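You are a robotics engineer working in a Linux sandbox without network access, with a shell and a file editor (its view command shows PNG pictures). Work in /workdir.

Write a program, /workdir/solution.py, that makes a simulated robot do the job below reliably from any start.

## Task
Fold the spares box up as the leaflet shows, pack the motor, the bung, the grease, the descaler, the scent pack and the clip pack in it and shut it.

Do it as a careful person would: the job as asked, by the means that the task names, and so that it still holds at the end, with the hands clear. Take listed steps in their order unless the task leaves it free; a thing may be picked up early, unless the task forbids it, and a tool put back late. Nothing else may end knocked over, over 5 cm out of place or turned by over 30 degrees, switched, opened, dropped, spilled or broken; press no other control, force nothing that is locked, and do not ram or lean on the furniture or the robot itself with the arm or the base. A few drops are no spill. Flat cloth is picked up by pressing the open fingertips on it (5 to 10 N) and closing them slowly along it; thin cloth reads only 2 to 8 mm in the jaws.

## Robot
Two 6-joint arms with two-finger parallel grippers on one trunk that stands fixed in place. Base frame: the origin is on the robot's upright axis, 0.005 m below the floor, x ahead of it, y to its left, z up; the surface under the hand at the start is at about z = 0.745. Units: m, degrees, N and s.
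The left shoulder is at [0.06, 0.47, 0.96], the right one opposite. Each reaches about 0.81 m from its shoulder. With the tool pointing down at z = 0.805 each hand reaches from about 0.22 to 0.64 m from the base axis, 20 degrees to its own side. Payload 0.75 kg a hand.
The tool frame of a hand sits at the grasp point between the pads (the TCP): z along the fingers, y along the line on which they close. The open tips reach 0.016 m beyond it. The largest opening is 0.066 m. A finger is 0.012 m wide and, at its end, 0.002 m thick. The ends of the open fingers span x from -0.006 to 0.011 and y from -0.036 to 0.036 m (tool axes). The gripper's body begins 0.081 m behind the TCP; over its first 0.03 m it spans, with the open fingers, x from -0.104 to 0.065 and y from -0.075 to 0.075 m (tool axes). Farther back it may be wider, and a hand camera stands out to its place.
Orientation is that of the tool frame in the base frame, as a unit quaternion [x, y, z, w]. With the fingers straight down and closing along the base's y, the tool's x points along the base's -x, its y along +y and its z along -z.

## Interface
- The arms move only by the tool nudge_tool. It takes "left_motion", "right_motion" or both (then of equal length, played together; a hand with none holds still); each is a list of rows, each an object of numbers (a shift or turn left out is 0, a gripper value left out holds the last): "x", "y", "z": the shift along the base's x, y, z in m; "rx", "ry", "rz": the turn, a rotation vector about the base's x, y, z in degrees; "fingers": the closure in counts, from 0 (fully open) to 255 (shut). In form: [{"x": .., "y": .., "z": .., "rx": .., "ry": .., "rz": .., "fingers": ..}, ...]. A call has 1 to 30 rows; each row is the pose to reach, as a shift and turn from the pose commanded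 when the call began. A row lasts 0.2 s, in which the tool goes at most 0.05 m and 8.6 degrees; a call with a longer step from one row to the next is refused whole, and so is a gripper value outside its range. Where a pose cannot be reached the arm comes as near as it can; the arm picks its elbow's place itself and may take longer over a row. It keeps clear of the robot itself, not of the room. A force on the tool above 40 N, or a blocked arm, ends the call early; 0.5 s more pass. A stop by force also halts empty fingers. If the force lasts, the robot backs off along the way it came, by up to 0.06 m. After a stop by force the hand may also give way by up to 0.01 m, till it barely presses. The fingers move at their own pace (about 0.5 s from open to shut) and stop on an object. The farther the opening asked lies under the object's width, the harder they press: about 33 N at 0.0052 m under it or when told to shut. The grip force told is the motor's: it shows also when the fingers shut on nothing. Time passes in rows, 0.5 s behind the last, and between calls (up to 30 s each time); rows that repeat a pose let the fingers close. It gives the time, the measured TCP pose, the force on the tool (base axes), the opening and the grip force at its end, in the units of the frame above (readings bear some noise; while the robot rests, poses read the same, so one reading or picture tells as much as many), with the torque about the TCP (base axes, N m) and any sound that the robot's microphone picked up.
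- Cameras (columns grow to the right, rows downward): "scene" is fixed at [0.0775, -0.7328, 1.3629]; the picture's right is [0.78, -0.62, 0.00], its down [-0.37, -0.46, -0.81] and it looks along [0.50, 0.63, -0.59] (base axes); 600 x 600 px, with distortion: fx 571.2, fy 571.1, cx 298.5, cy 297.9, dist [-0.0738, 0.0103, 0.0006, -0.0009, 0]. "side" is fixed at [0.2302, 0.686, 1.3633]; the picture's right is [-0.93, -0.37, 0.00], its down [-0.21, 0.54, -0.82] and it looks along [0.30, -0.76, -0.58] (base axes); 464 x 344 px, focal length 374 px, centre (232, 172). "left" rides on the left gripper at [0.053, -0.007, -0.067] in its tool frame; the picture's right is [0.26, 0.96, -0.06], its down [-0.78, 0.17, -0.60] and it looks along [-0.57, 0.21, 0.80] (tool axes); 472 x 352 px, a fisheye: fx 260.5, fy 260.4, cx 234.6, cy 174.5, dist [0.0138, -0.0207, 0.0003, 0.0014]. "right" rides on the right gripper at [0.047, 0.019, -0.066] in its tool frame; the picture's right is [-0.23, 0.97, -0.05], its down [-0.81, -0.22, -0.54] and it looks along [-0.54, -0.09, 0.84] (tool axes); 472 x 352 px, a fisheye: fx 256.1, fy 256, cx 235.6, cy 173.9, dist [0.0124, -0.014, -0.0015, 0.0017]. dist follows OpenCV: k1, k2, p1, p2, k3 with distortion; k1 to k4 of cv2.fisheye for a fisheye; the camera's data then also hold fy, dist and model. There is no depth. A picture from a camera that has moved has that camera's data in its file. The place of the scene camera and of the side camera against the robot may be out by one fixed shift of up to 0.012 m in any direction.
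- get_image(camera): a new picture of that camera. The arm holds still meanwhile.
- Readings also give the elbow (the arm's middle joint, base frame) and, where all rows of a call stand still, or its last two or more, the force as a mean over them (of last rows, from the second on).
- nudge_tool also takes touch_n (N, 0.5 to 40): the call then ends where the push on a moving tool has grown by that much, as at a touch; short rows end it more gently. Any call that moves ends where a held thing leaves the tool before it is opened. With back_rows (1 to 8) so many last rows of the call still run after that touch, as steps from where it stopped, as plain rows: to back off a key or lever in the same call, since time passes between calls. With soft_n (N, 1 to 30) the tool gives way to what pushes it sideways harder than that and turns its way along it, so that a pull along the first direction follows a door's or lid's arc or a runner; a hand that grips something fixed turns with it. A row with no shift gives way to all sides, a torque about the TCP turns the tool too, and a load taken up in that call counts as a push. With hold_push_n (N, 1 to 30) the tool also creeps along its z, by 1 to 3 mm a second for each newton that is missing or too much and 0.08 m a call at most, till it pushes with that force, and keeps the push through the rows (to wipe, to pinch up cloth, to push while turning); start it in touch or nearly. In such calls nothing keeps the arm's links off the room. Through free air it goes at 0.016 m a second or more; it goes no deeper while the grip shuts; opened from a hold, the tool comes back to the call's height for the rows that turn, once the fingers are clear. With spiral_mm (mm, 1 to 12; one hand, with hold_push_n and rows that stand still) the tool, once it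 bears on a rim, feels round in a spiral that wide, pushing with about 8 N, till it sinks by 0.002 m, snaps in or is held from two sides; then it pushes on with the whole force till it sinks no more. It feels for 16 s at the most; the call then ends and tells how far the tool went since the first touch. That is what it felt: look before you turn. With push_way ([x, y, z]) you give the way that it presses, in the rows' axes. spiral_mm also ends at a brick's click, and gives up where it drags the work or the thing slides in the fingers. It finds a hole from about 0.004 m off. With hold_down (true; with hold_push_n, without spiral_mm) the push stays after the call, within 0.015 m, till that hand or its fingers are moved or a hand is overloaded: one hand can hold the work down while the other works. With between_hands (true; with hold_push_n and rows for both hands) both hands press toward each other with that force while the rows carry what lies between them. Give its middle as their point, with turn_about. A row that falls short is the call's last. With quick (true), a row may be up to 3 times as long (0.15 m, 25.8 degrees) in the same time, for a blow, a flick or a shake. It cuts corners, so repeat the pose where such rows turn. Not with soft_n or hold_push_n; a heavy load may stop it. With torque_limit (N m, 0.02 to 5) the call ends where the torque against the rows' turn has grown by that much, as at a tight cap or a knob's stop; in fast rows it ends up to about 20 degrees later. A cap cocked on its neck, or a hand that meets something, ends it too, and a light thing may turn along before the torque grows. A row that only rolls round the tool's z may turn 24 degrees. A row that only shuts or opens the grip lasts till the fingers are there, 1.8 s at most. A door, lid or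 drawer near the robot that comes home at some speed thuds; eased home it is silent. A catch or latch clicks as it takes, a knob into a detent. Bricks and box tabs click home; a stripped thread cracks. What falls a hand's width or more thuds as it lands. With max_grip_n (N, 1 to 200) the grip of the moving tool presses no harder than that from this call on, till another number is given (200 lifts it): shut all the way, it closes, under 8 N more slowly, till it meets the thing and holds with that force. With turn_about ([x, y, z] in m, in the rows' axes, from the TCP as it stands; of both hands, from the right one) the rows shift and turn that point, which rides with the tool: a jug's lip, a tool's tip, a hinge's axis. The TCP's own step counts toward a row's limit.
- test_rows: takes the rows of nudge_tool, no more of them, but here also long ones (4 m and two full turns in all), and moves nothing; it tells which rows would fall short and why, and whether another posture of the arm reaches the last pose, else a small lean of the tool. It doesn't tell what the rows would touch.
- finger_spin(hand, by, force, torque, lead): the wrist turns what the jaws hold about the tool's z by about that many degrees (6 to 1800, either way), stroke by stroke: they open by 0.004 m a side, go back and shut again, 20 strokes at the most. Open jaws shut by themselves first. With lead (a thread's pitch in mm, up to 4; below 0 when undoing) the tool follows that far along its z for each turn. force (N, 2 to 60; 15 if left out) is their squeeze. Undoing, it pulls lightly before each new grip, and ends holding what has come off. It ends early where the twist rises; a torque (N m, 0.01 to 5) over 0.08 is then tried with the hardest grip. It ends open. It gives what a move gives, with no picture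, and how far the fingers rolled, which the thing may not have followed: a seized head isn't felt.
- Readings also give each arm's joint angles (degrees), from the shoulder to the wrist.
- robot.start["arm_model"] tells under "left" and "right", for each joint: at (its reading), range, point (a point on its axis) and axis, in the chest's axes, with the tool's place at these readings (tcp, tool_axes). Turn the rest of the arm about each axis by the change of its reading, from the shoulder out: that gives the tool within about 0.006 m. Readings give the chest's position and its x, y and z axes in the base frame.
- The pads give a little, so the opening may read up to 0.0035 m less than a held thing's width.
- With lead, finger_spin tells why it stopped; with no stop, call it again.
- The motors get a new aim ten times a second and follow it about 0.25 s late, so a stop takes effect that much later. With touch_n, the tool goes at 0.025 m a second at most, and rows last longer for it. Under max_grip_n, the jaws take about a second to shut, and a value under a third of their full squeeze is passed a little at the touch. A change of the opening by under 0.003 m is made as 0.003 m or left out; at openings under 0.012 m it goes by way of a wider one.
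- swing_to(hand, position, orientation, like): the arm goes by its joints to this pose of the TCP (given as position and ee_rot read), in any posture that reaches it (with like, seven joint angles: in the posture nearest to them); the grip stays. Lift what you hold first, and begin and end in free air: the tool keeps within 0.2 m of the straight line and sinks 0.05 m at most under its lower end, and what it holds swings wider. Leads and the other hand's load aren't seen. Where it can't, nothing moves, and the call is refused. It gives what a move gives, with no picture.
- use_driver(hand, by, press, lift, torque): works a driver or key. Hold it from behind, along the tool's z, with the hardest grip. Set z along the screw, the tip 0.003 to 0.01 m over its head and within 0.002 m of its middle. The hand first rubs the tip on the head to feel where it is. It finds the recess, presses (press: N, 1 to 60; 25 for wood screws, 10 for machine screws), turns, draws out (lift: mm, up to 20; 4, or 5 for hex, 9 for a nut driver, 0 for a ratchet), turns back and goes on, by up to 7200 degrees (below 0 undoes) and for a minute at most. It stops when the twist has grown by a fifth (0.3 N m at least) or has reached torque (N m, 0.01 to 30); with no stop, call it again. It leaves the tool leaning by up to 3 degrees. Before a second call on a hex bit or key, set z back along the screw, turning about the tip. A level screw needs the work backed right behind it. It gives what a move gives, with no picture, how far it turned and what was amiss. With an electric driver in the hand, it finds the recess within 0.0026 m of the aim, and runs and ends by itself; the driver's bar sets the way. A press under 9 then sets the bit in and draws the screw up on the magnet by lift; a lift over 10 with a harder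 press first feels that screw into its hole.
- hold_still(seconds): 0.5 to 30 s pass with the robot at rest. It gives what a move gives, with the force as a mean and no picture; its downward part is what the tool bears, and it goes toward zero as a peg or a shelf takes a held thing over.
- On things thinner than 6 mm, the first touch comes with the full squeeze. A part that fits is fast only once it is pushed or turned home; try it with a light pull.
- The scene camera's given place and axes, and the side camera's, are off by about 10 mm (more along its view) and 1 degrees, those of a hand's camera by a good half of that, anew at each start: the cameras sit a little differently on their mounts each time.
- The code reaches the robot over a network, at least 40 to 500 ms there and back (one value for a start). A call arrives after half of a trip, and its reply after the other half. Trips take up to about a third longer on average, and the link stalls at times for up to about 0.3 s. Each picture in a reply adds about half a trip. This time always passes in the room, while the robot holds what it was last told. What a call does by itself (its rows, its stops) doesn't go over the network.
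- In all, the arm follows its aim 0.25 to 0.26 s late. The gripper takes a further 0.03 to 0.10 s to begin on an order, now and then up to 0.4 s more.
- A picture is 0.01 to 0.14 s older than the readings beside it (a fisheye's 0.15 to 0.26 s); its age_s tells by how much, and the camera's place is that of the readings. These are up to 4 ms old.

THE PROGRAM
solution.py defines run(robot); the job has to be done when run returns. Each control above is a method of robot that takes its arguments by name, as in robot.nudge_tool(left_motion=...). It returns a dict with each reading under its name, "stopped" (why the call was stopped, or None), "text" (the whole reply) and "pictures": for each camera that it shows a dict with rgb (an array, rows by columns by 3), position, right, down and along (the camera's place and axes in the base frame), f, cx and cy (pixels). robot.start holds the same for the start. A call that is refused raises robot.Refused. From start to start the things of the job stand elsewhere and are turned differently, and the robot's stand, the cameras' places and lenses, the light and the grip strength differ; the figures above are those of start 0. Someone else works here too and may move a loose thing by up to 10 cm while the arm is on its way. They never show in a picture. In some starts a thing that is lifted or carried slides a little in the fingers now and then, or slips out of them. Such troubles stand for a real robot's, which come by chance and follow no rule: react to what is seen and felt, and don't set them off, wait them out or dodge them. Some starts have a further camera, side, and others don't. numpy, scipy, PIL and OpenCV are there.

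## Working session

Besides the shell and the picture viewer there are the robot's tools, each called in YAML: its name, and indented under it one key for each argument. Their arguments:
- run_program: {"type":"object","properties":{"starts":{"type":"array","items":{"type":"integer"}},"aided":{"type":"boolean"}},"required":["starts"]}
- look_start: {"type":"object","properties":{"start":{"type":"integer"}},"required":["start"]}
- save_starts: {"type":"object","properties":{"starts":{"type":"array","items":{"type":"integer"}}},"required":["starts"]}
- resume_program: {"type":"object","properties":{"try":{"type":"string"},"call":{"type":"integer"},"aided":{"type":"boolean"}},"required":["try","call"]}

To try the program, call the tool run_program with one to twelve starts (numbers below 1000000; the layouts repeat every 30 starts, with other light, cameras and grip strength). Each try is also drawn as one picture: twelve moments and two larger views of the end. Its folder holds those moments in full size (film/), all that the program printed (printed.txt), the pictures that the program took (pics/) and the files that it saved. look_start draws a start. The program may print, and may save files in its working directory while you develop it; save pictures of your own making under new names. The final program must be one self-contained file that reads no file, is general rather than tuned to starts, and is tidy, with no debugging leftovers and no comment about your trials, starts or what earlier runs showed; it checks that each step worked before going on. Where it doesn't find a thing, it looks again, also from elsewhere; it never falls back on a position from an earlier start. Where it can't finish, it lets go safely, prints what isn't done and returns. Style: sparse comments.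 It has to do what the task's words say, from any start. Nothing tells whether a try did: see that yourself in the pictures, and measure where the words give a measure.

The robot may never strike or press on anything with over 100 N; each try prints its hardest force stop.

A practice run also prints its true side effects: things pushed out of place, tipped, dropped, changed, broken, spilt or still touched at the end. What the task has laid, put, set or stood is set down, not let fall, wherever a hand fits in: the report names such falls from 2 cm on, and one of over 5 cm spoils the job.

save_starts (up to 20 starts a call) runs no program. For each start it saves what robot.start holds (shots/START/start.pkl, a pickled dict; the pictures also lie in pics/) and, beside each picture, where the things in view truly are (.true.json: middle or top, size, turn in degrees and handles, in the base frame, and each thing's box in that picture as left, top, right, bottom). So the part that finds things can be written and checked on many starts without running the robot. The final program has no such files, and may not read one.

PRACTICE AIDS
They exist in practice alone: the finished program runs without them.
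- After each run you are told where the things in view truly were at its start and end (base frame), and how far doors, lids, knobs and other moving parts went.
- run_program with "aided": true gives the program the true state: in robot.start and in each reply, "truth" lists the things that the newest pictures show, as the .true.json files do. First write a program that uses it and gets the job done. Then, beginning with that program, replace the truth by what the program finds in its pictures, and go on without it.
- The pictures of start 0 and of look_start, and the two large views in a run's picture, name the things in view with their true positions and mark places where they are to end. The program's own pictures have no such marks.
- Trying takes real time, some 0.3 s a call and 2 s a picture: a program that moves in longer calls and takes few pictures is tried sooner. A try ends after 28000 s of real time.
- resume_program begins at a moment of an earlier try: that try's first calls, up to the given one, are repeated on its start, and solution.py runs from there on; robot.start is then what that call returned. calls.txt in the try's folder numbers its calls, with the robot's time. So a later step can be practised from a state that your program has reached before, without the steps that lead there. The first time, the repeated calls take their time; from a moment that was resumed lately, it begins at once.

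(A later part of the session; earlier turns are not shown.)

```bash
cd /workdir && ls && ls runs dev src && wc -l src/* dev/* && cat src/a_geom.py src/b_kin.py src/c_box.py
```

```text
__pycache__
dev
pics
runs
shots
solution.py
src
start0
tmp
dev:
an1.py
an2.py
an3.py
an4.py
an5.py
an6.py
an7.py
an8.py
an9.py
build.sh
e1.py
e2.py
e3.py
e4.py
fit0.py
harness.py
mont.py
rect.py
tools.py
util.py

runs:
003_start0
004_start0
004_start21
005_start0
006_start21
007_start21

src:
a_geom.py
b_kin.py
c_box.py
d_arms.py
e_blank.py
f_plan.py
g_survey.py
  116 src/a_geom.py
   61 src/b_kin.py
   81 src/c_box.py
  198 src/d_arms.py
  129 src/e_blank.py
  158 src/f_plan.py
   77 src/g_survey.py
   27 dev/an1.py
   20 dev/an2.py
   31 dev/an3.py
   24 dev/an4.py
   26 dev/an5.py
   38 dev/an6.py
   29 dev/an7.py
   17 dev/an8.py
   19 dev/an9.py
    8 dev/build.sh
   26 dev/e1.py
   21 dev/e2.py
    9 dev/e3.py
   17 dev/e4.py
   27 dev/fit0.py
   81 dev/harness.py
   17 dev/mont.py
    9 dev/rect.py
   22 dev/tools.py
   23 dev/util.py
 1311 total
import cv2
import numpy as np
from scipy import ndimage
from scipy.optimize import least_squares
from scipy.spatial.transform import Rotation

MM = 0.001
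EX, EY, EZ = np.eye(3)


def unit(v):
    v = np.asarray(v, float)
    return v / np.maximum(np.linalg.norm(v, axis=-1, keepdims=True), 1e-12)


def rot(axis, degrees):
    return cv2.Rodrigues(unit(axis) * np.radians(degrees))[0]


def rotvec(R):
    return Rotation.from_matrix(R).as_rotvec()


def frame(R=None, p=(0, 0, 0)):
    T = np.eye(4)
    if R is not None:
        T[:3, :3] = R
    T[:3, 3] = p
    return T


def twist(v):
    return frame(cv2.Rodrigues(np.asarray(v[3:6], float))[0], v[:3])


def inv(T):
    return frame(T[:3, :3].T, -T[:3, :3].T @ T[:3, 3])


def apply(T, points):
    return np.asarray(points, float) @ T[:3, :3].T + T[:3, 3]


def hinge(point, axis, degrees):
    R = rot(axis, degrees)
    return frame(R, point - R @ point)


class Picture:
    """An image with its lens model and the camera pose that came with it."""

    def __init__(self, data):
        self.rgb = np.ascontiguousarray(data["rgb"], np.uint8)
        self.h, self.w = self.rgb.shape[:2]
        self.f = np.array([data["f"], data.get("fy", data["f"])], float)
        self.c = np.array([data["cx"], data["cy"]], float)
        self.fisheye = data.get("model") == "fisheye"
        self.k = np.zeros(5)
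        if data.get("dist") is not None:
            self.k[:len(data["dist"])] = data["dist"]
        u, _, vt = np.linalg.svd(np.column_stack([data["right"], data["down"], data["along"]]))
        self.pose = frame(u @ vt, data["position"])

    def _distort(self, xy):
        k1, k2, p1, p2, k3 = self.k
        x, y = xy[..., 0], xy[..., 1]
        r2 = np.minimum(x * x + y * y, 2.0)
        g = 1 + r2 * (k1 + r2 * (k2 + r2 * k3))
        return np.stack([x * g + 2 * p1 * x * y + p2 * (r2 + 2 * x * x),
                         y * g + p1 * (r2 + 2 * y * y) + 2 * p2 * x * y], -1)

    def _bend(self, t):
        k, t2 = self.k, np.minimum(t * t, 2.0)
        return 1 + t2 * (k[0] + t2 * (k[1] + t2 * (k[2] + t2 * k[3])))

    def pixels(self, local):
        """Pixels of points given in the camera's own frame."""
        if self.fisheye:
            r = np.maximum(np.hypot(local[..., 0], local[..., 1]), 1e-9)
            t = np.arctan2(r, local[..., 2])
            xy = local[..., :2] * (t * self._bend(t) / r)[..., None]
        else:
            xy = self._distort(local[..., :2] / np.maximum(local[..., 2:], 1e-3))
        return xy * self.f + self.c

    def rays(self, uv):
        """Unit rays of pixels in the camera's own frame."""
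        xy = (np.asarray(uv, float) - self.c) / self.f
        if self.fisheye:
            r = np.maximum(np.hypot(xy[..., 0], xy[..., 1]), 1e-9)
            t = r
            for _ in range(6):
                t = r / self._bend(t)
            return np.concatenate([xy * (np.sin(t) / r)[..., None], np.cos(t)[..., None]], -1)
        g = xy
        for _ in range(8):
            g = g + xy - self._distort(g)
        return unit(np.concatenate([g, np.ones_like(g[..., :1])], -1))

    def project(self, points, pose=None):
        return self.pixels(apply(inv(self.pose if pose is None else pose), points))

    def on_level(self, uv, z):
        d = self.rays(uv) @ self.pose[:3, :3].T
        return self.pose[:3, 3] + d * ((z - self.pose[2, 3]) / np.minimum(d[..., 2:], -1e-3))

    def inside(self, uv, margin=2):
        return ((uv[..., 0] >= margin) & (uv[..., 0] <= self.w - 1 - margin)
                & (uv[..., 1] >= margin) & (uv[..., 1] <= self.h - 1 - margin))


def sample(image, uv):
    uv = np.asarray(uv, np.float32)
    grid = uv if uv.ndim == 3 else uv.reshape(-1, 1, 2)
    out = cv2.remap(image, grid[..., 0], grid[..., 1], cv2.INTER_LINEAR, borderMode=cv2.BORDER_CONSTANT)
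    return out.reshape(uv.shape[:-1] + image.shape[2:])
SHOULDER = np.array([0.06, 0.47, 0.96])
UPPER_ARM = np.array([0.05955, 0.0, 0.3])
FOREARM, WRIST = 0.3, 0.1997
JOINT_RANGE = np.radians([[-175, 175], [-104, 70], [2, 178], [-175, 175], [-105, 126], [-175, 175]])
SIDE = {"left": 1, "right": -1}


def _ry(a):
    c, s = np.cos(a), np.sin(a)
    return np.array([[c, 0, s], [0, 1, 0], [-s, 0, c]])


def _rz(a):
    c, s = np.cos(a), np.sin(a)
    return np.array([[c, -s, 0], [s, c, 0], [0, 0, 1]])


def joints_of(reading, hand):
    """The six moving joints in radians, with the same senses for both arms."""
    q = np.radians(np.delete(np.array(reading[hand + "_joint angles"], float), 2))
    return q * [-SIDE[hand], 1, 1, -SIDE[hand], 1, -SIDE[hand]]


def chain(hand, q):
    """Tool pose, and a point and the axis of each joint."""
    shoulder = SHOULDER * [1, SIDE[hand], 1]
    R2 = _rz(q[0]) @ _ry(q[1])
    elbow = shoulder + R2 @ UPPER_ARM
    R3 = R2 @ _ry(q[2])
    wrist = elbow + R3[:, 2] * FOREARM
    R5 = R3 @ _rz(q[3]) @ _ry(q[4])
    tool = frame(R5 @ _rz(q[5]), wrist + R5[:, 2] * WRIST)
    points = np.array([shoulder, shoulder, elbow, wrist, wrist, wrist])
    axes = np.array([EZ, R2[:, 1], R2[:, 1], R3[:, 2], R5[:, 1], R5[:, 2]])
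    return tool, points, axes


def solve_arm(hand, T, near=None):
    """Joint angles for a tool pose, and the reach that is left in metres."""
    d = T[:3, 3] - T[:3, 2] * WRIST - SHOULDER * [1, SIDE[hand], 1]
    span, upper = np.linalg.norm(d), np.linalg.norm(UPPER_ARM)
    crook = np.arctan2(UPPER_ARM[0], UPPER_ARM[2])
    at_shoulder = np.arccos(np.clip((upper ** 2 + span ** 2 - FOREARM ** 2) / (2 * upper * span), -1, 1))
    at_elbow = np.arccos(np.clip((upper ** 2 + FOREARM ** 2 - span ** 2) / (2 * upper * FOREARM), -1, 1))
    q = [np.arctan2(d[1], d[0]), np.arctan2(np.hypot(d[0], d[1]), d[2]) - at_shoulder - crook,
         np.pi - at_elbow + crook]
    W = (_rz(q[0]) @ _ry(q[1] + q[2])).T @ T[:3, :3]
    q = np.array(q + [np.arctan2(W[1, 2], W[0, 2]), np.arccos(np.clip(W[2, 2], -1, 1)),
                      np.arctan2(W[2, 1], -W[2, 0])])
    if near is not None:
        options = [o - 2 * np.pi * np.round((o - near) / (2 * np.pi))
                   for o in (q, q * [1, 1, 1, 1, -1, 1] + [0, 0, 0, np.pi, 0, np.pi])]
        q = min(options, key=lambda o: np.abs(o - near).sum())
    return q, upper + FOREARM - span


def aim(z, x):
    """Tool orientation with its fingers along z and its camera side toward x."""
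    z = unit(z)
    y = unit(np.cross(z, x))
    return np.column_stack([np.cross(y, z), y, z])
# Box frame: origin in the middle of the bottom panel, y toward the lid, z up; lengths in mm.
HALF_CARD = 1.6


def _mirrored(half):
    return half + [(-x, y) for x, y in reversed(half)]


def _panels():
    """name: (parent, point on the crease, axis of folding, outline in the flat blank)."""
    panels = {
        "bottom": (None, (0, 0), EX, _mirrored([(91.6, -81.6), (91.6, 81.6)])),
        "front": ("bottom", (0, -81.6), -EX, _mirrored([(93.2, -132.6), (93.2, -81.6)])),
        "rim": ("front", (0, -132.6), -EX, _mirrored([(89.3, -139.2), (89.3, -132.6)])),
        "inner": ("rim", (0, -139.2), -EX,
                  _mirrored([(33, -188.3), (35, -191.4), (66, -191.4), (68, -188.3), (86.6, -188.3), (89.3, -139.2)])),
        "back": ("bottom", (0, 81.6), EX, _mirrored([(91.6, 81.6), (91.6, 132.6)])),
        "lid": ("back", (0, 132.6), EX, _mirrored([(87, 132.6), (87, 285.3)])),
        "flap": ("lid", (0, 285.3), EX, _mirrored([(82, 285.3), (70, 328.8)])),
    }
    for s in (-1, 1):
        def sided(points):
            return [(s * x, y) for x, y in points][::s]
        panels["side", s] = ("bottom", (s * 91.6, 0), -s * EY, sided([(91.6, -78), (143, -78), (143, 78), (91.6, 78)]))
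        panels["front ear", s] = (("side", s), (0, -78), -EX,
                                  sided([(95, -137.5), (131.2, -137.5), (141.2, -118), (141.2, -78), (95, -78)]))
        panels["back ear", s] = (("side", s), (0, 78), EX,
                                 sided([(95, 78), (141.2, 78), (141.2, 116.5), (131, 135.8), (95, 135.8)]))
        panels["wing", s] = ("lid", (s * 87, 0), -s * EY,
                             sided([(87, 137.4), (101.5, 142.7), (113.5, 155.3), (123, 170.8), (130, 187.3),
                                    (130, 262.3), (87, 279.7)]))
    return {name: (parent, np.append(pivot, 0) * MM, axis, np.array(outline, float) * MM)
            for name, (parent, pivot, axis, outline) in panels.items()}


PANELS = _panels()


def panel_frames(angles):
    frames = {None: np.eye(4)}
    for name, (parent, pivot, axis, _) in PANELS.items():
        frames[name] = frames[parent] @ hinge(pivot, axis, angles.get(name, 0))
    return frames


def within(outline, points):
    x, y = points[..., 0, None], points[..., 1, None]
    a, b = outline, np.roll(outline, -1, 0)
    crossing = (a[:, 1] > y) != (b[:, 1] > y)
    at = a[:, 0] + (y - a[:, 1]) * (b[:, 0] - a[:, 0]) / (b[:, 1] - a[:, 1] + 1e-12)
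    return (crossing & (x < at)).sum(-1) % 2 == 1


def _cut_edges(step=5 * MM):
    """name: points along the panel's cut edges, with their outward normals."""
    edges = {}
    for name, (_, _, _, outline) in PANELS.items():
        points, normals = [], []
        for a, b in zip(outline, np.roll(outline, -1, 0)):
            count = int(np.linalg.norm(b - a) / step)
            normal = unit([b[1] - a[1], a[0] - b[0]])
            for i in range(count):
                p = a + (b - a) * (i + 0.5) / count
                if not any(within(other[3], p + normal * 0.3 * MM) for other in PANELS.values()):
                    points.append([*p, 0])
                    normals.append([*normal, 0])
        edges[name] = np.reshape(points, (-1, 3)), np.reshape(normals, (-1, 3))
    return edges


CUT_EDGES = _cut_edges()


def _blank_outline():
    points = np.vstack([e[0] for e in CUT_EDGES.values()])
    normals = np.vstack([e[1] for e in CUT_EDGES.values()])
    free = ~np.any([within(p[3], points + normals * 6 * MM) for p in PANELS.values()], 0)
    return points[free] + EZ * HALF_CARD * MM, normals[free]


OUTLINE = _blank_outline()
```

```bash
cd /workdir && cat src/d_arms.py src/f_plan.py
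```

```text
class Trouble(Exception):
    """A step did not work."""


MAX_OPENING = 0.066
TIP = np.array([3, 0, 15]) * MM
STIFFNESS = np.array([45, 265, 227, 78, 37, 10.4])
SAG = np.radians([0, 0.168, 0.158, 0.8, 0.7, 0])
FRICTION = np.radians([0.22, 0.1, 0.3, 0.12, 0.06, 0.3])
LOAD_FRICTION = np.radians([0, 0.09, 0.035, 0, 0, 0])


def gravity_torque(hand, q):
    tool, points, axes = chain(hand, q)
    masses = np.array([0, 0.79, 0.32, 0.41, 0.115, 0.6])
    forearm = points[3] - points[2]
    centres = np.array([points[0], points[1] + 0.7 * (points[2] - points[1]), points[2] + 0.35 * forearm,
                        points[2] + 0.84 * forearm, points[3] + 0.047 * axes[5], apply(tool, [-0.015, 0, -0.09])])
    carried = np.cumsum(masses[::-1])[::-1]
    lever = np.cumsum((masses[:, None] * centres)[::-1], 0)[::-1] - carried[:, None] * points
    return 9.81 * (axes[:, 1] * lever[:, 0] - axes[:, 0] * lever[:, 1])


def between(A, B, t):
    turn = cv2.Rodrigues(rotvec(B[:3, :3] @ A[:3, :3].T) * t)[0]
    return frame(turn @ A[:3, :3], A[:3, 3] + t * (B[:3, 3] - A[:3, 3]))


def apart(A, B):
    """Distance in metres and angle in degrees between two poses."""
    cosine = (np.trace(B[:3, :3] @ A[:3, :3].T) - 1) / 2
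    return np.linalg.norm(B[:3, 3] - A[:3, 3]), np.degrees(np.arccos(np.clip(cosine, -1, 1)))


class Arm:
    """One arm: its readings, what it was told, and where it truly is."""

    def __init__(self, hand, start):
        self.hand = hand
        self.shoulder = SHOULDER * [1, SIDE[hand], 1]
        self.errors = np.zeros(17)
        self.read(start)
        self.mount = inv(chain(hand, self.q)[0]) @ Picture(start["pictures"][hand]).pose
        self.told = self.q - SAG * gravity_torque(hand, self.q)
        self.way = np.zeros(6)
        self.sag, self.drag = np.ones(6), np.ones(6)
        self.lags = []
        self.asked = self.opening

    def read(self, reading):
        q = joints_of(reading, self.hand)
        T = chain(self.hand, q)[0]
        T[:3, 3] = reading[self.hand + "_position"]
        self.q = np.r_[solve_arm(self.hand, T, q)[0][:3], q[3:]]
        self.opening = reading[self.hand + "_opening"]
        self.force = np.array(reading.get(self.hand + "_mean force", reading[self.hand + "_force"]))

    def base(self, errors):
        return frame(None, self.shoulder) @ twist(np.append(errors[:5], 0)) @ frame(None, -self.shoulder)

    def tool(self, q=None, errors=None):
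        errors = self.errors if errors is None else errors
        return self.base(errors) @ chain(self.hand, (self.q if q is None else q) + errors[5:11])[0]

    def lens(self, errors=None):
        return self.mount @ twist((self.errors if errors is None else errors)[11:])

    def solve(self, T, near=None):
        offsets = self.errors[5:11]
        q, spare = solve_arm(self.hand, inv(self.base(self.errors)) @ T, None if near is None else near + offsets)
        return q - offsets, spare

    def lag(self, q, way):
        """How far the joints stay off their aim when they move that way."""
        load = gravity_torque(self.hand, q)
        return self.sag * SAG * load - way * self.drag * (FRICTION + LOAD_FRICTION * np.abs(load))

    def learn_lag(self, moved):
        load = gravity_torque(self.hand, self.q)
        terms = [SAG * load, -self.way * (FRICTION + LOAD_FRICTION * np.abs(load)), self.q - self.told]
        self.lags = self.lags[-40:] + [np.array(terms) * moved]
        for j, data in enumerate(np.degrees(self.lags).transpose(2, 0, 1)):
            data = np.vstack([data, [[0.4, 0, 0.4], [0, 0.2, 0.2]]])
            self.sag[j], self.drag[j] = np.clip(np.linalg.lstsq(data[:, :2], data[:, 2], rcond=None)[0], 0, 2.5)

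    def route(self, poses, step, turn, start=None):
        """Joint angles along straight lines through the poses."""
        route = [self.q if start is None else start]
        A = self.tool(route[0])
        for B in poses:
            distance, angle = apart(A, B)
            count = max(1, int(np.ceil(max(distance / step, angle / turn))))
            for i in range(count):
                route.append(self.solve(between(A, B, (i + 1) / count), route[-1])[0])
            A = B
        return route[1:]

    def give(self, q, force):
        """How far the aims have to lead the joints for the fingertips to push with that force."""
        tool, points, axes = chain(self.hand, q)
        return np.cross(axes, apply(tool, TIP) - points) @ force / STIFFNESS

    def aims(self, route):
        """What the joints have to be told in order to follow the route."""
        aims, at = [], self.q.copy()
        for q in route:
            moving = np.abs(q - at) > np.radians(0.03)
            self.way = np.where(moving, np.sign(q - at), self.way)
            at = np.where(moving, q, at)
            aims.append(q - self.lag(q, self.way))
        return aims


def closure(opening):
    return float(np.clip(255 * (1 - opening / MAX_OPENING), 0, 255))


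class Rig:
    """Both arms and the cameras."""

    def __init__(self, robot):
        self.robot = robot
        self.arms = {hand: Arm(hand, robot.start) for hand in SIDE}
        self.reply = robot.start

    def other(self, arm):
        return self.arms["left" if arm.hand == "right" else "right"]

    def _note(self, reply):
        self.reply = reply
        for arm in self.arms.values():
            arm.read(reply)

    def send(self, aims, openings=None, **options):
        """Play joint aims, {arm: [q, ...]}, and openings, {arm: [m, ...]}, as rows."""
        openings = openings or {}
        count = max(map(len, aims.values()))
        for first in range(0, count, 30):
            motions = {}
            for arm, qs in aims.items():
                origin, rows = chain(arm.hand, arm.told)[0], []
                for i in range(first, min(first + 30, count)):
                    T = chain(arm.hand, qs[min(i, len(qs) - 1)])[0]
                    values = np.r_[T[:3, 3] - origin[:3, 3], np.degrees(rotvec(T[:3, :3] @ origin[:3, :3].T))]
                    rows.append(dict(zip(("x", "y", "z", "rx", "ry", "rz"), values.tolist())))
                    if arm in openings:
                        arm.asked = openings[arm][min(i, len(openings[arm]) - 1)]
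                        rows[-1]["fingers"] = closure(arm.asked)
                motions[arm.hand + "_motion"] = rows
            self._note(self.robot.nudge_tool(**motions, **options))
            for arm, qs in aims.items():
                arm.told = qs[min(first + 30, len(qs)) - 1]
            if self.reply["stopped"] or "short" in self.reply["text"]:
                print("STOP", self.reply["stopped"], [l for l in self.reply["text"].splitlines() if "short" in l])

    def follow(self, arm, poses, step=0.02, turn=6, opening=None, rest=1):
        route = arm.route(poses, step, turn)
        self.send({arm: arm.aims(route + route[-1:] * rest)}, None if opening is None else {arm: [opening]})
        return route

    def settle(self, arm, T, within=0.7 * MM, tries=3):
        """Correct a pose in free air."""
        goal = arm.solve(T, arm.q)[0]
        for _ in range(tries):
            if apart(arm.tool(), T)[0] < within:
                break
            miss = goal - arm.q
            way = np.where(np.abs(miss) > np.radians(0.05), np.sign(miss), arm.way)
            told = np.where(way == arm.way, arm.told + miss, goal - arm.lag(goal, 0.9 * way))
            arm.way = way
            self.send({arm: [told] * 2})

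    def go(self, arm, T, opening=None, exact=False, step=0.025):
        before = arm.q
        route = [before] + self.follow(arm, [T], step=step, opening=opening, rest=2)
        arm.learn_lag((route[-1] - route[max(0, len(route) - 4)]) * arm.way > np.radians(0.7))
        if exact:
            self.settle(arm, T)

    def swing(self, arm, T):
        q = arm.solve(T)[0]
        arm.way = np.sign(q - arm.q)
        told = q - arm.lag(q, arm.way)
        T = chain(arm.hand, told)[0]
        like = np.insert(np.degrees(told) * [-SIDE[arm.hand], 1, 1, -SIDE[arm.hand], 1, -SIDE[arm.hand]], 2, 0)
        self._note(self.robot.swing_to(hand=arm.hand, position=T[:3, 3].tolist(), like=like.tolist(),
                                       orientation=Rotation.from_matrix(T[:3, :3]).as_quat().tolist()))
        arm.told = told

    def fingers(self, arm, opening, **options):
        self.send({arm: [arm.told] * 2}, {arm: [opening]}, **options)

    def look(self, arm):
        picture = Picture(self.robot.get_image(camera=arm.hand)["pictures"][arm.hand])
        picture.q = solve_arm(arm.hand, picture.pose @ inv(arm.mount), arm.q)[0]
        picture.arm = arm
        picture.pose = arm.tool(picture.q) @ arm.lens()
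        return picture
FINGER_BALLS = np.array([
    (0, 1, 14, 1), (6, 1, 14, 1), (-1, 3, 7, 2.5), (7, 3, 7, 2.5), (-3, 4, -1, 3.5), (8, 4, -1, 3.5),
    (-6, 6, -10, 5), (9, 6, -10, 5), (-10, 9, -21, 6.5), (12, 9, -21, 6.5), (-14, 11, -33, 8), (15, 11, -33, 8),
    (-20, 14, -47, 9), (21, 14, -47, 9), (-10, 16, -63, 13), (10, 16, -63, 13)]) * MM
BODY_BALLS = np.array(
    [(x, y, -85, 16) for x in (-9, 9) for y in (-62, -37, -12, 12, 37, 62)]
    + [(52, -12, -78, 13), (52, 12, -78, 13), (32, 0, -82, 14), (-92, -10, -112, 20), (-92, 10, -112, 20),
       (-60, 0, -121, 18), (-15, 0, -115, 30), (0, 0, -155, 32), (0, 0, -200, 42)]) * MM
STAND_FRONT, STAND_TOP = 0.2, 0.84


def fingertip(finger=0, opening=0.0):
    """Tool-frame tip of the finger on the +y or -y side, or the middle between both."""
    return TIP + EY * finger * (opening / 2 + MM)


def hand_balls(opening):
    finger = FINGER_BALLS + [0, opening / 2, 0, 0]
    return np.vstack([finger, finger * [1, -1, 1, 1], BODY_BALLS])


def arm_balls(arm, route, opening):
    """Centres (steps, balls, 3) and radii of spheres that cover the hand and the forearm."""
    balls, base = hand_balls(opening), arm.base(arm.errors)
    along = np.linspace(0, 0.85, 6)[:, None]
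    centres = []
    for q in route:
        tool, points, _ = chain(arm.hand, q + arm.errors[5:11])
        centres.append(np.vstack([apply(tool, balls[:, :3]), points[2] + along * (points[3] - points[2])]))
    return apply(base, centres), np.r_[balls[:, 3], [0.04] * len(along)]


def block_distance(points, low, high):
    d = np.maximum(low - points, points - high)
    return np.linalg.norm(np.maximum(d, 0), axis=-1) + np.minimum(d.max(-1), 0)


def posture_margin(q, spare):
    """1 or more for an easy posture, below 0 for one that cannot be used."""
    limits = np.degrees(min((q - JOINT_RANGE[:, 0]).min(), (JOINT_RANGE[:, 1] - q).min()))
    return min((spare - 0.004) / 0.025, (limits - 4) / 15, (np.degrees(q[4]) - 9) / 15, (102 - np.degrees(q[4])) / 8)


class Scene:
    """What is known of the table and the things on it."""

    def __init__(self):
        self.box = None
        self.angles = {}
        self.table = NOMINAL_TABLE
        self.blocks = {}

    def gaps(self, centres, radii, skip=()):
        """Distance of each sphere from the nearest obstacle; the fingers may touch what is in skip."""
        fingers = np.arange(len(radii)) < 2 * len(FINGER_BALLS)
        found = {"table": centres[..., 2] - self.table,
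                 "stand": block_distance(centres, [-1, -1, 0], [STAND_FRONT, 1, STAND_TOP])}
        for name, (pose, low, high) in self.blocks.items():
            found[name] = block_distance(apply(inv(pose), centres), low, high)
        if self.box is not None:
            frames = panel_frames(self.angles)
            for name, (_, _, _, outline) in PANELS.items():
                found[name] = block_distance(apply(inv(self.box @ frames[name]), centres),
                                             np.append(outline.min(0), -HALF_CARD * MM),
                                             np.append(outline.max(0), HALF_CARD * MM))
        return np.min([np.where(fingers & (name in skip), 1, d) for name, d in found.items()], 0) - radii


def ball_gaps(centres, radii, others, other_radii):
    squares = (centres ** 2).sum(-1)[..., None] + (others ** 2).sum(-1) - 2 * centres @ others.T
    return (np.sqrt(np.maximum(squares, 0)) - other_radii).min(-1) - radii


def joint_line(arm, a, b, step=0.02, turn=5.5):
    move = np.abs(b - a)
    count = int(np.ceil(max(np.degrees(move).max() / turn, apart(arm.tool(a), arm.tool(b))[0] / step, 1)))
    while True:
        line = [a + (b - a) * i / count for i in range(count + 1)]
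        poses = [chain(arm.hand, q)[0] for q in line]
        excess = (np.array([apart(A, B) for A, B in zip(poses, poses[1:])]) / [1.4 * step, 1.15 * turn]).max()
        if excess <= 1:
            return line[1:]
        count = int(np.ceil(count * excess))


class Mover(Rig):
    """Moves through free air that keep clear of the scene and of the other arm."""

    def __init__(self, robot):
        super().__init__(robot)
        self.scene = Scene()
        self.random = np.random.default_rng(0)

    def clearance(self, arm, route, opening, skip=(), alone=False):
        centres, radii = arm_balls(arm, route, opening)
        gaps = self.scene.gaps(centres, radii, skip).min(1)
        if alone:
            return gaps
        other = self.other(arm)
        others, other_radii = arm_balls(other, [other.q], other.opening)
        return np.minimum(gaps, ball_gaps(centres, radii, others[0], other_radii).min(1) - 8 * MM)

    def _detours(self, arm, goal):
        def moved(q, up, back):
            T = arm.tool(q)
            wrist = T[:3, 3] - T[:3, 2] * WRIST - arm.shoulder
            shifted = wrist + EZ * up - unit(wrist * [1, 1, 0]) * back
            shifted *= min(1, 0.595 / np.linalg.norm(shifted))
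            raised = arm.solve(frame(T[:3, :3], T[:3, 3] + shifted - wrist), q)[0]
            return raised if posture_margin(raised, 1) > 0 else np.r_[raised[:3], q[3:]]

        yield []
        for up, back in ((0.03, 0), (0.07, 0), (0.07, 0.06), (0.12, 0.03), (0.12, 0.12), (0.2, 0.06), (0.2, 0.18)):
            yield [moved(goal, up, back)]
            yield [moved(arm.q, up, back)]
            yield [moved(arm.q, up, back), moved(goal, up, back)]
        for _ in range(150):
            ends = [moved(q, *self.random.uniform(0, [0.2, 0.15])) for q in (arm.q, goal)]
            for q in ends:
                q[0] += self.random.normal(0, 0.12)
            middle = moved(sum(ends) / 2, *self.random.uniform(0, [0.1, 0.15]))
            yield [ends[0], middle, ends[1]]

    def plan(self, arm, goal, opening, margin=0.018):
        ends = self.clearance(arm, [arm.q, goal], opening)
        places = [arm.tool(q)[:3, 3] for q in (arm.q, goal)]
        best = (-1, None)
        for vias in self._detours(arm, goal):
            if any(posture_margin(q, 1) < -0.3 for q in vias):
                continue
            stops = [arm.q] + vias + [goal]
            route = [q for a, b in zip(stops, stops[1:]) for q in joint_line(arm, a, b)]
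            path = np.array([chain(arm.hand, q + arm.errors[5:11])[0][:3, 3] for q in route])
            path = apply(arm.base(arm.errors), path)
            needed = np.min([np.full(len(route), margin)] + [gap - 3 * MM + 0.2 * np.linalg.norm(path - p, axis=1)
                                                             for gap, p in zip(ends, places)], 0)
            slack = (self.clearance(arm, route, opening) - needed).min()
            if slack > best[0]:
                best = slack, route
            if slack >= 0:
                break
        if best[0] < -0.01:
            raise Trouble("no clear way for the %s arm" % arm.hand)
        return best[1]

    def travel(self, arm, T, opening=None, exact=False):
        goal, spare = arm.solve(T)
        if posture_margin(goal, spare) < -0.15:
            raise Trouble("a place is out of the %s arm's reach" % arm.hand)
        opening = arm.asked if opening is None else opening
        route = [arm.q] + self.plan(arm, goal, max(opening, arm.opening))
        self.send({arm: arm.aims(route[1:] + route[-1:] * 2)}, None if opening == arm.asked else {arm: [opening]})
        arm.learn_lag((route[-1] - route[max(0, len(route) - 4)]) * arm.way > np.radians(0.7))
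        if exact:
            self.settle(arm, T)

    def park(self, arm):
        self.travel(arm, frame(aim(-EZ, rot(EZ, -30 * SIDE[arm.hand]) @ -EX), [0.34, SIDE[arm.hand] * 0.42, 0.98]))
```

```bash
cd /workdir && cat src/e_blank.py src/g_survey.py
```

```text
NOMINAL_TABLE = 0.743
ERROR_SPREAD = np.r_[[5 * MM, 5 * MM, 1.5 * MM], np.radians([0.5, 0.5, 1.5, 0.8, 0.8, 3, 3, 3]),
                     [4 * MM] * 3, np.radians([0.3] * 3)]


def smooth(picture, sigma=0.8):
    return cv2.GaussianBlur(picture.rgb.astype(np.float32), (0, 0), sigma)


def redness(rgb):
    return np.log((rgb[..., 0] + 8) / (rgb[..., 1] + 8))


def dark_parts(rgb):
    """The robot's own black parts, a little enlarged."""
    kernel = np.ones((7, 7), np.uint8)
    return cv2.dilate(cv2.morphologyEx((rgb.max(2) < 45).astype(np.uint8), cv2.MORPH_OPEN, kernel), kernel)


def card_threshold(rgb):
    """The redness that parts the card from the table."""
    values = np.clip(redness(rgb)[rgb.max(2) > 50] * 160 + 128, 0, 255).astype(np.uint8)
    level = cv2.threshold(values.reshape(1, -1), 0, 255, cv2.THRESH_OTSU)[0]
    return float(np.clip((level - 128) / 160, -0.15, 0.2))


def spot_blank(picture, level=NOMINAL_TABLE, cell=5 * MM):
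    """Rough pose of the flat blank in one picture, and a score for it."""
    rgb = smooth(picture)
    limit = card_threshold(rgb)
    xs, ys = np.arange(-0.1, 1.0, cell), np.arange(-0.7, 0.7, cell)
    grid = np.stack([*np.meshgrid(xs, ys), np.full((len(ys), len(xs)), level)], -1)
    card = (redness(rgb) > limit) & (rgb[..., 0] > 1.08 * rgb[..., 2])
    vote = (np.where(card, 1, np.where(redness(rgb) < limit, -1, -0.5)) * (dark_parts(rgb) == 0)).astype(np.float32)
    top = sample(vote, picture.project(grid)) * (apply(inv(picture.pose), grid)[..., 2] > 0.05)
    half = int(0.37 / cell)
    shape = np.zeros((2 * half + 1,) * 2, np.uint8)
    for panel in PANELS.values():
        cv2.fillPoly(shape, [np.round(panel[3] / cell + half).astype(np.int32)], 1)
    band = np.ones((9, 9), np.uint8)
    template = (2.0 * shape - cv2.dilate(shape, band) - 0.7 * cv2.erode(shape, band)).astype(np.float32)
    best = (-1, None)
    for yaw in range(-180, 180, 4):
        turned = cv2.warpAffine(template, cv2.getRotationMatrix2D((half, half), -yaw, 1), template.shape)
        _, score, _, (i, j) = cv2.minMaxLoc(cv2.matchTemplate(top.astype(np.float32), turned, cv2.TM_CCORR))
        if score > best[0]:
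            best = score, frame(rot(EZ, yaw), [xs[i + half], ys[j + half], level])
    return best[1], best[0] / np.abs(template).sum()


def image_normals(picture, points, normals, tangents, pose):
    uv = picture.project(points, pose)
    along = unit(picture.project(points + tangents * MM, pose) - uv)
    across = np.column_stack([along[:, 1], -along[:, 0]])
    return uv, across * np.sign(((picture.project(points + normals * MM, pose) - uv) * across).sum(1))[:, None]


def peaks(scores, allowed, offsets):
    """Per row the strongest allowed peak: its place and its height."""
    rows = np.arange(len(scores))
    crest = np.zeros_like(allowed)
    crest[:, 1:-1] = (scores[:, 1:-1] >= scores[:, :-2]) & (scores[:, 1:-1] > scores[:, 2:])
    rated = np.where(allowed & crest, scores, 0)
    k = np.clip(rated.argmax(1), 1, scores.shape[1] - 2)
    a, b, c = scores[rows, k - 1], scores[rows, k], scores[rows, k + 1]
    shift = np.clip(0.5 * (a - c) / np.minimum(a - 2 * b + c, -1e-6), -1, 1)
    return offsets[k] + shift * (offsets[1] - offsets[0]), rated[rows, k]


def fit_blank(picture, view, reach=30):
    """Camera pose in the frame of the flat blank and its weight matrix, or None."""
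    points, normals = OUTLINE
    rgb = smooth(picture)
    red, limit = redness(rgb), card_threshold(rgb)
    strength, dark = rgb @ np.float32([1, -0.7, 0]), dark_parts(rgb).astype(np.float32)
    for span in [r for r in (45, 30, 20, 12, 7, 4, 3) if r <= reach]:
        uv, across = image_normals(picture, points, normals, np.cross(normals, EZ), view)
        offsets = np.arange(-span - 3, span + 3.01, 0.5)
        lines = uv[:, None] + across[:, None] * offsets[:, None]
        profile, colour = sample(strength, lines), sample(red, lines)
        allowed = ((colour[:, :-12] > limit) & (colour[:, 12:] < colour[:, :-12] - 0.1)
                   & (sample(dark, lines)[:, 6:-6] < 0.5) & picture.inside(lines[:, 6:-6], 5))
        shift, height = peaks(profile[:, 4:-8] - profile[:, 8:-4], allowed, offsets[6:-6])
        found = height > 6
        if found.sum() < 40:
            return None
        seen = (uv + across * shift[:, None])[found]
        fit = least_squares(lambda x: ((picture.project(points[found], view @ twist(x)) - seen) * across[found]).sum(1),
                            np.zeros(6), loss="cauchy", f_scale=max(0.5, span / 6), x_scale=[MM] * 3 + [0.004] * 3,
                            max_nfev=15)
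        view = view @ twist(fit.x)
    close = np.abs(fit.fun) < 1
    expected = (picture.inside(uv, 5) & (sample(dark, uv) < 0.5)).sum()
    if close.sum() < max(60, 0.55 * expected):
        return None
    spread = 0.7 ** 2 * np.linalg.inv(fit.jac[close].T @ fit.jac[close]) + np.diag([0.25 * MM] * 3 + [0.001] * 3) ** 2
    return view, np.linalg.cholesky(np.linalg.inv(spread)).T


def calibrate(arms, box, sightings):
    """Fit the arms' errors and the blank's pose to (picture, view, weight) sightings."""
    size = len(ERROR_SPREAD)

    def placed(x):
        return box @ frame(rot(EZ, x[-1]), x[-4:-1] * 0.01)

    def misses(x):
        errors = {arm: x[i * size:(i + 1) * size] * ERROR_SPREAD for i, arm in enumerate(arms)}
        lenses = {arm: arm.lens(errors[arm]) for arm in arms}
        bases = {arm: inv(placed(x)) @ arm.base(errors[arm]) for arm in arms}
        rows = []
        for picture, view, weight in sightings:
            arm = picture.arm
            D = inv(view) @ bases[arm] @ chain(arm.hand, picture.q + errors[arm][5:11])[0] @ lenses[arm]
            rows.append(weight @ np.r_[D[:3, 3], (D[[2, 0, 1], [1, 2, 0]] - D[[1, 2, 0], [2, 0, 1]]) / 2])
        return np.array(rows)

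    x = np.concatenate([arm.errors / ERROR_SPREAD for arm in arms] + [np.zeros(4)])
    trust = np.ones((len(sightings), 1))
    for turn in range(5):
        now = misses(x)
        if turn > 1:
            trust = 1 / np.sqrt(1 + (now ** 2).mean(1, keepdims=True) / 6)
        slopes = np.array([((misses(x + 1e-4 * e) - now) * trust).ravel() / 1e-4 for e in np.eye(len(x))]).T
        x = x - np.linalg.lstsq(np.vstack([slopes, np.eye(len(x))[:-4]]), np.r_[(now * trust).ravel(), x[:-4]],
                                rcond=None)[0]
    for i, arm in enumerate(arms):
        arm.errors = x[i * size:(i + 1) * size] * ERROR_SPREAD
    return placed(x), np.sqrt((misses(x) ** 2).mean(1))
def pointing(azimuth, tilt, roll):
    """Tool orientation: fingers tilted from straight down toward the azimuth, then rolled.

    At roll 0 the hand camera is underneath, on the side away from the azimuth."""
    return rot(EZ, azimuth) @ rot(EY, 180 - tilt) @ rot(EZ, roll)


def bearing(arm, point):
    d = point - arm.shoulder
    return np.degrees(np.arctan2(d[1], d[0]))


class Surveyor(Mover):
    """Finds the blank and uses it to calibrate the arms."""

    def find_blank(self):
        pictures = [Picture(data) for data in self.robot.start["pictures"].values()]
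        spots = sorted(((*spot_blank(p), p) for p in pictures), key=lambda s: -s[1])
        for box, _, picture in spots:
            if fit_blank(picture, inv(box) @ picture.pose, 20):
                self.scene.box = box
                return
        raise Trouble("the flat box was not found")

    def calibration_views(self, arm, count):
        """Varied postures from which the hand camera sees much of the blank's outline."""
        lens, options = Picture(self.robot.start["pictures"][arm.hand]), []
        outline = apply(self.scene.box, OUTLINE[0])
        for _ in range(4000):
            target = apply(self.scene.box, [0, 0.06, 0]) + self.random.normal(0, [0.04, 0.07, 0])
            R = pointing(bearing(arm, target) + self.random.uniform(-80, 80), self.random.uniform(0, 55),
                         self.random.uniform(-180, 180))
            sight = R @ unit([-0.72, 0, 0.7])
            if sight[2] > -0.5:
                continue
            T = frame(R, target + sight * self.random.uniform(0.17, 0.3) / sight[2] - R @ arm.mount[:3, 3])
            q, spare = arm.solve(T)
            if posture_margin(q, spare) < 0.4 or abs(q[3]) > 1.5 or T[0, 3] > 0.48 or T[2, 3] < self.scene.table + 0.1:
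                continue
            uv = lens.project(outline, T @ arm.mount)
            if (lens.inside(uv, 15) & ((uv[:, 1] < 140) | (abs(uv[:, 0] - lens.c[0]) < 80))).sum() < 140:
                continue
            if self.clearance(arm, [q], MAX_OPENING)[0] > 0.05:
                options.append(q)
            if len(options) >= 80:
                break
        options, scale = np.array(options), np.array([2, 2, 2, 1, 1.5, 0.6])
        chosen = [options[np.argmax([arm.tool(q)[2, 3] - arm.tool(q)[2, 2] * 0.2 for q in options])]]
        while len(chosen) < count:
            chosen.append(options[np.min([np.linalg.norm((options - q) * scale, axis=1) for q in chosen], 0).argmax()])
        views = [chosen.pop(0)]
        while chosen:
            views.append(chosen.pop(int(np.argmin([np.abs(q - views[-1]).max() for q in chosen]))))
        return views

    def calibrate_arms(self):
        sightings = []
        arms = list(self.arms.values())
        for arm in arms:
            self.swing(arm, frame(aim(-EZ, -EX), [0.33, SIDE[arm.hand] * 0.4, 1.0]))
        for arm in arms:
            own = 0
            for q in self.calibration_views(arm, 11):
                self.travel(arm, arm.tool(q), MAX_OPENING)
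                picture = self.look(arm)
                fit = fit_blank(picture, inv(self.scene.box) @ picture.pose, 20) if own else None
                fit = fit or fit_blank(picture, inv(spot_blank(picture)[0]) @ picture.pose)
                fit = fit or fit_blank(picture, inv(self.scene.box) @ picture.pose, 45)
                if fit:
                    sightings.append((picture, *fit))
                    own += 1
                    if own in (1, 3, 6):
                        self.scene.box = calibrate(arms, self.scene.box, sightings)[0]
            self.park(arm)
        self.scene.box, misses = calibrate(arms, self.scene.box, sightings)
        self.scene.table = self.scene.box[2, 3] - HALF_CARD * MM
        print("calibration", misses)
```

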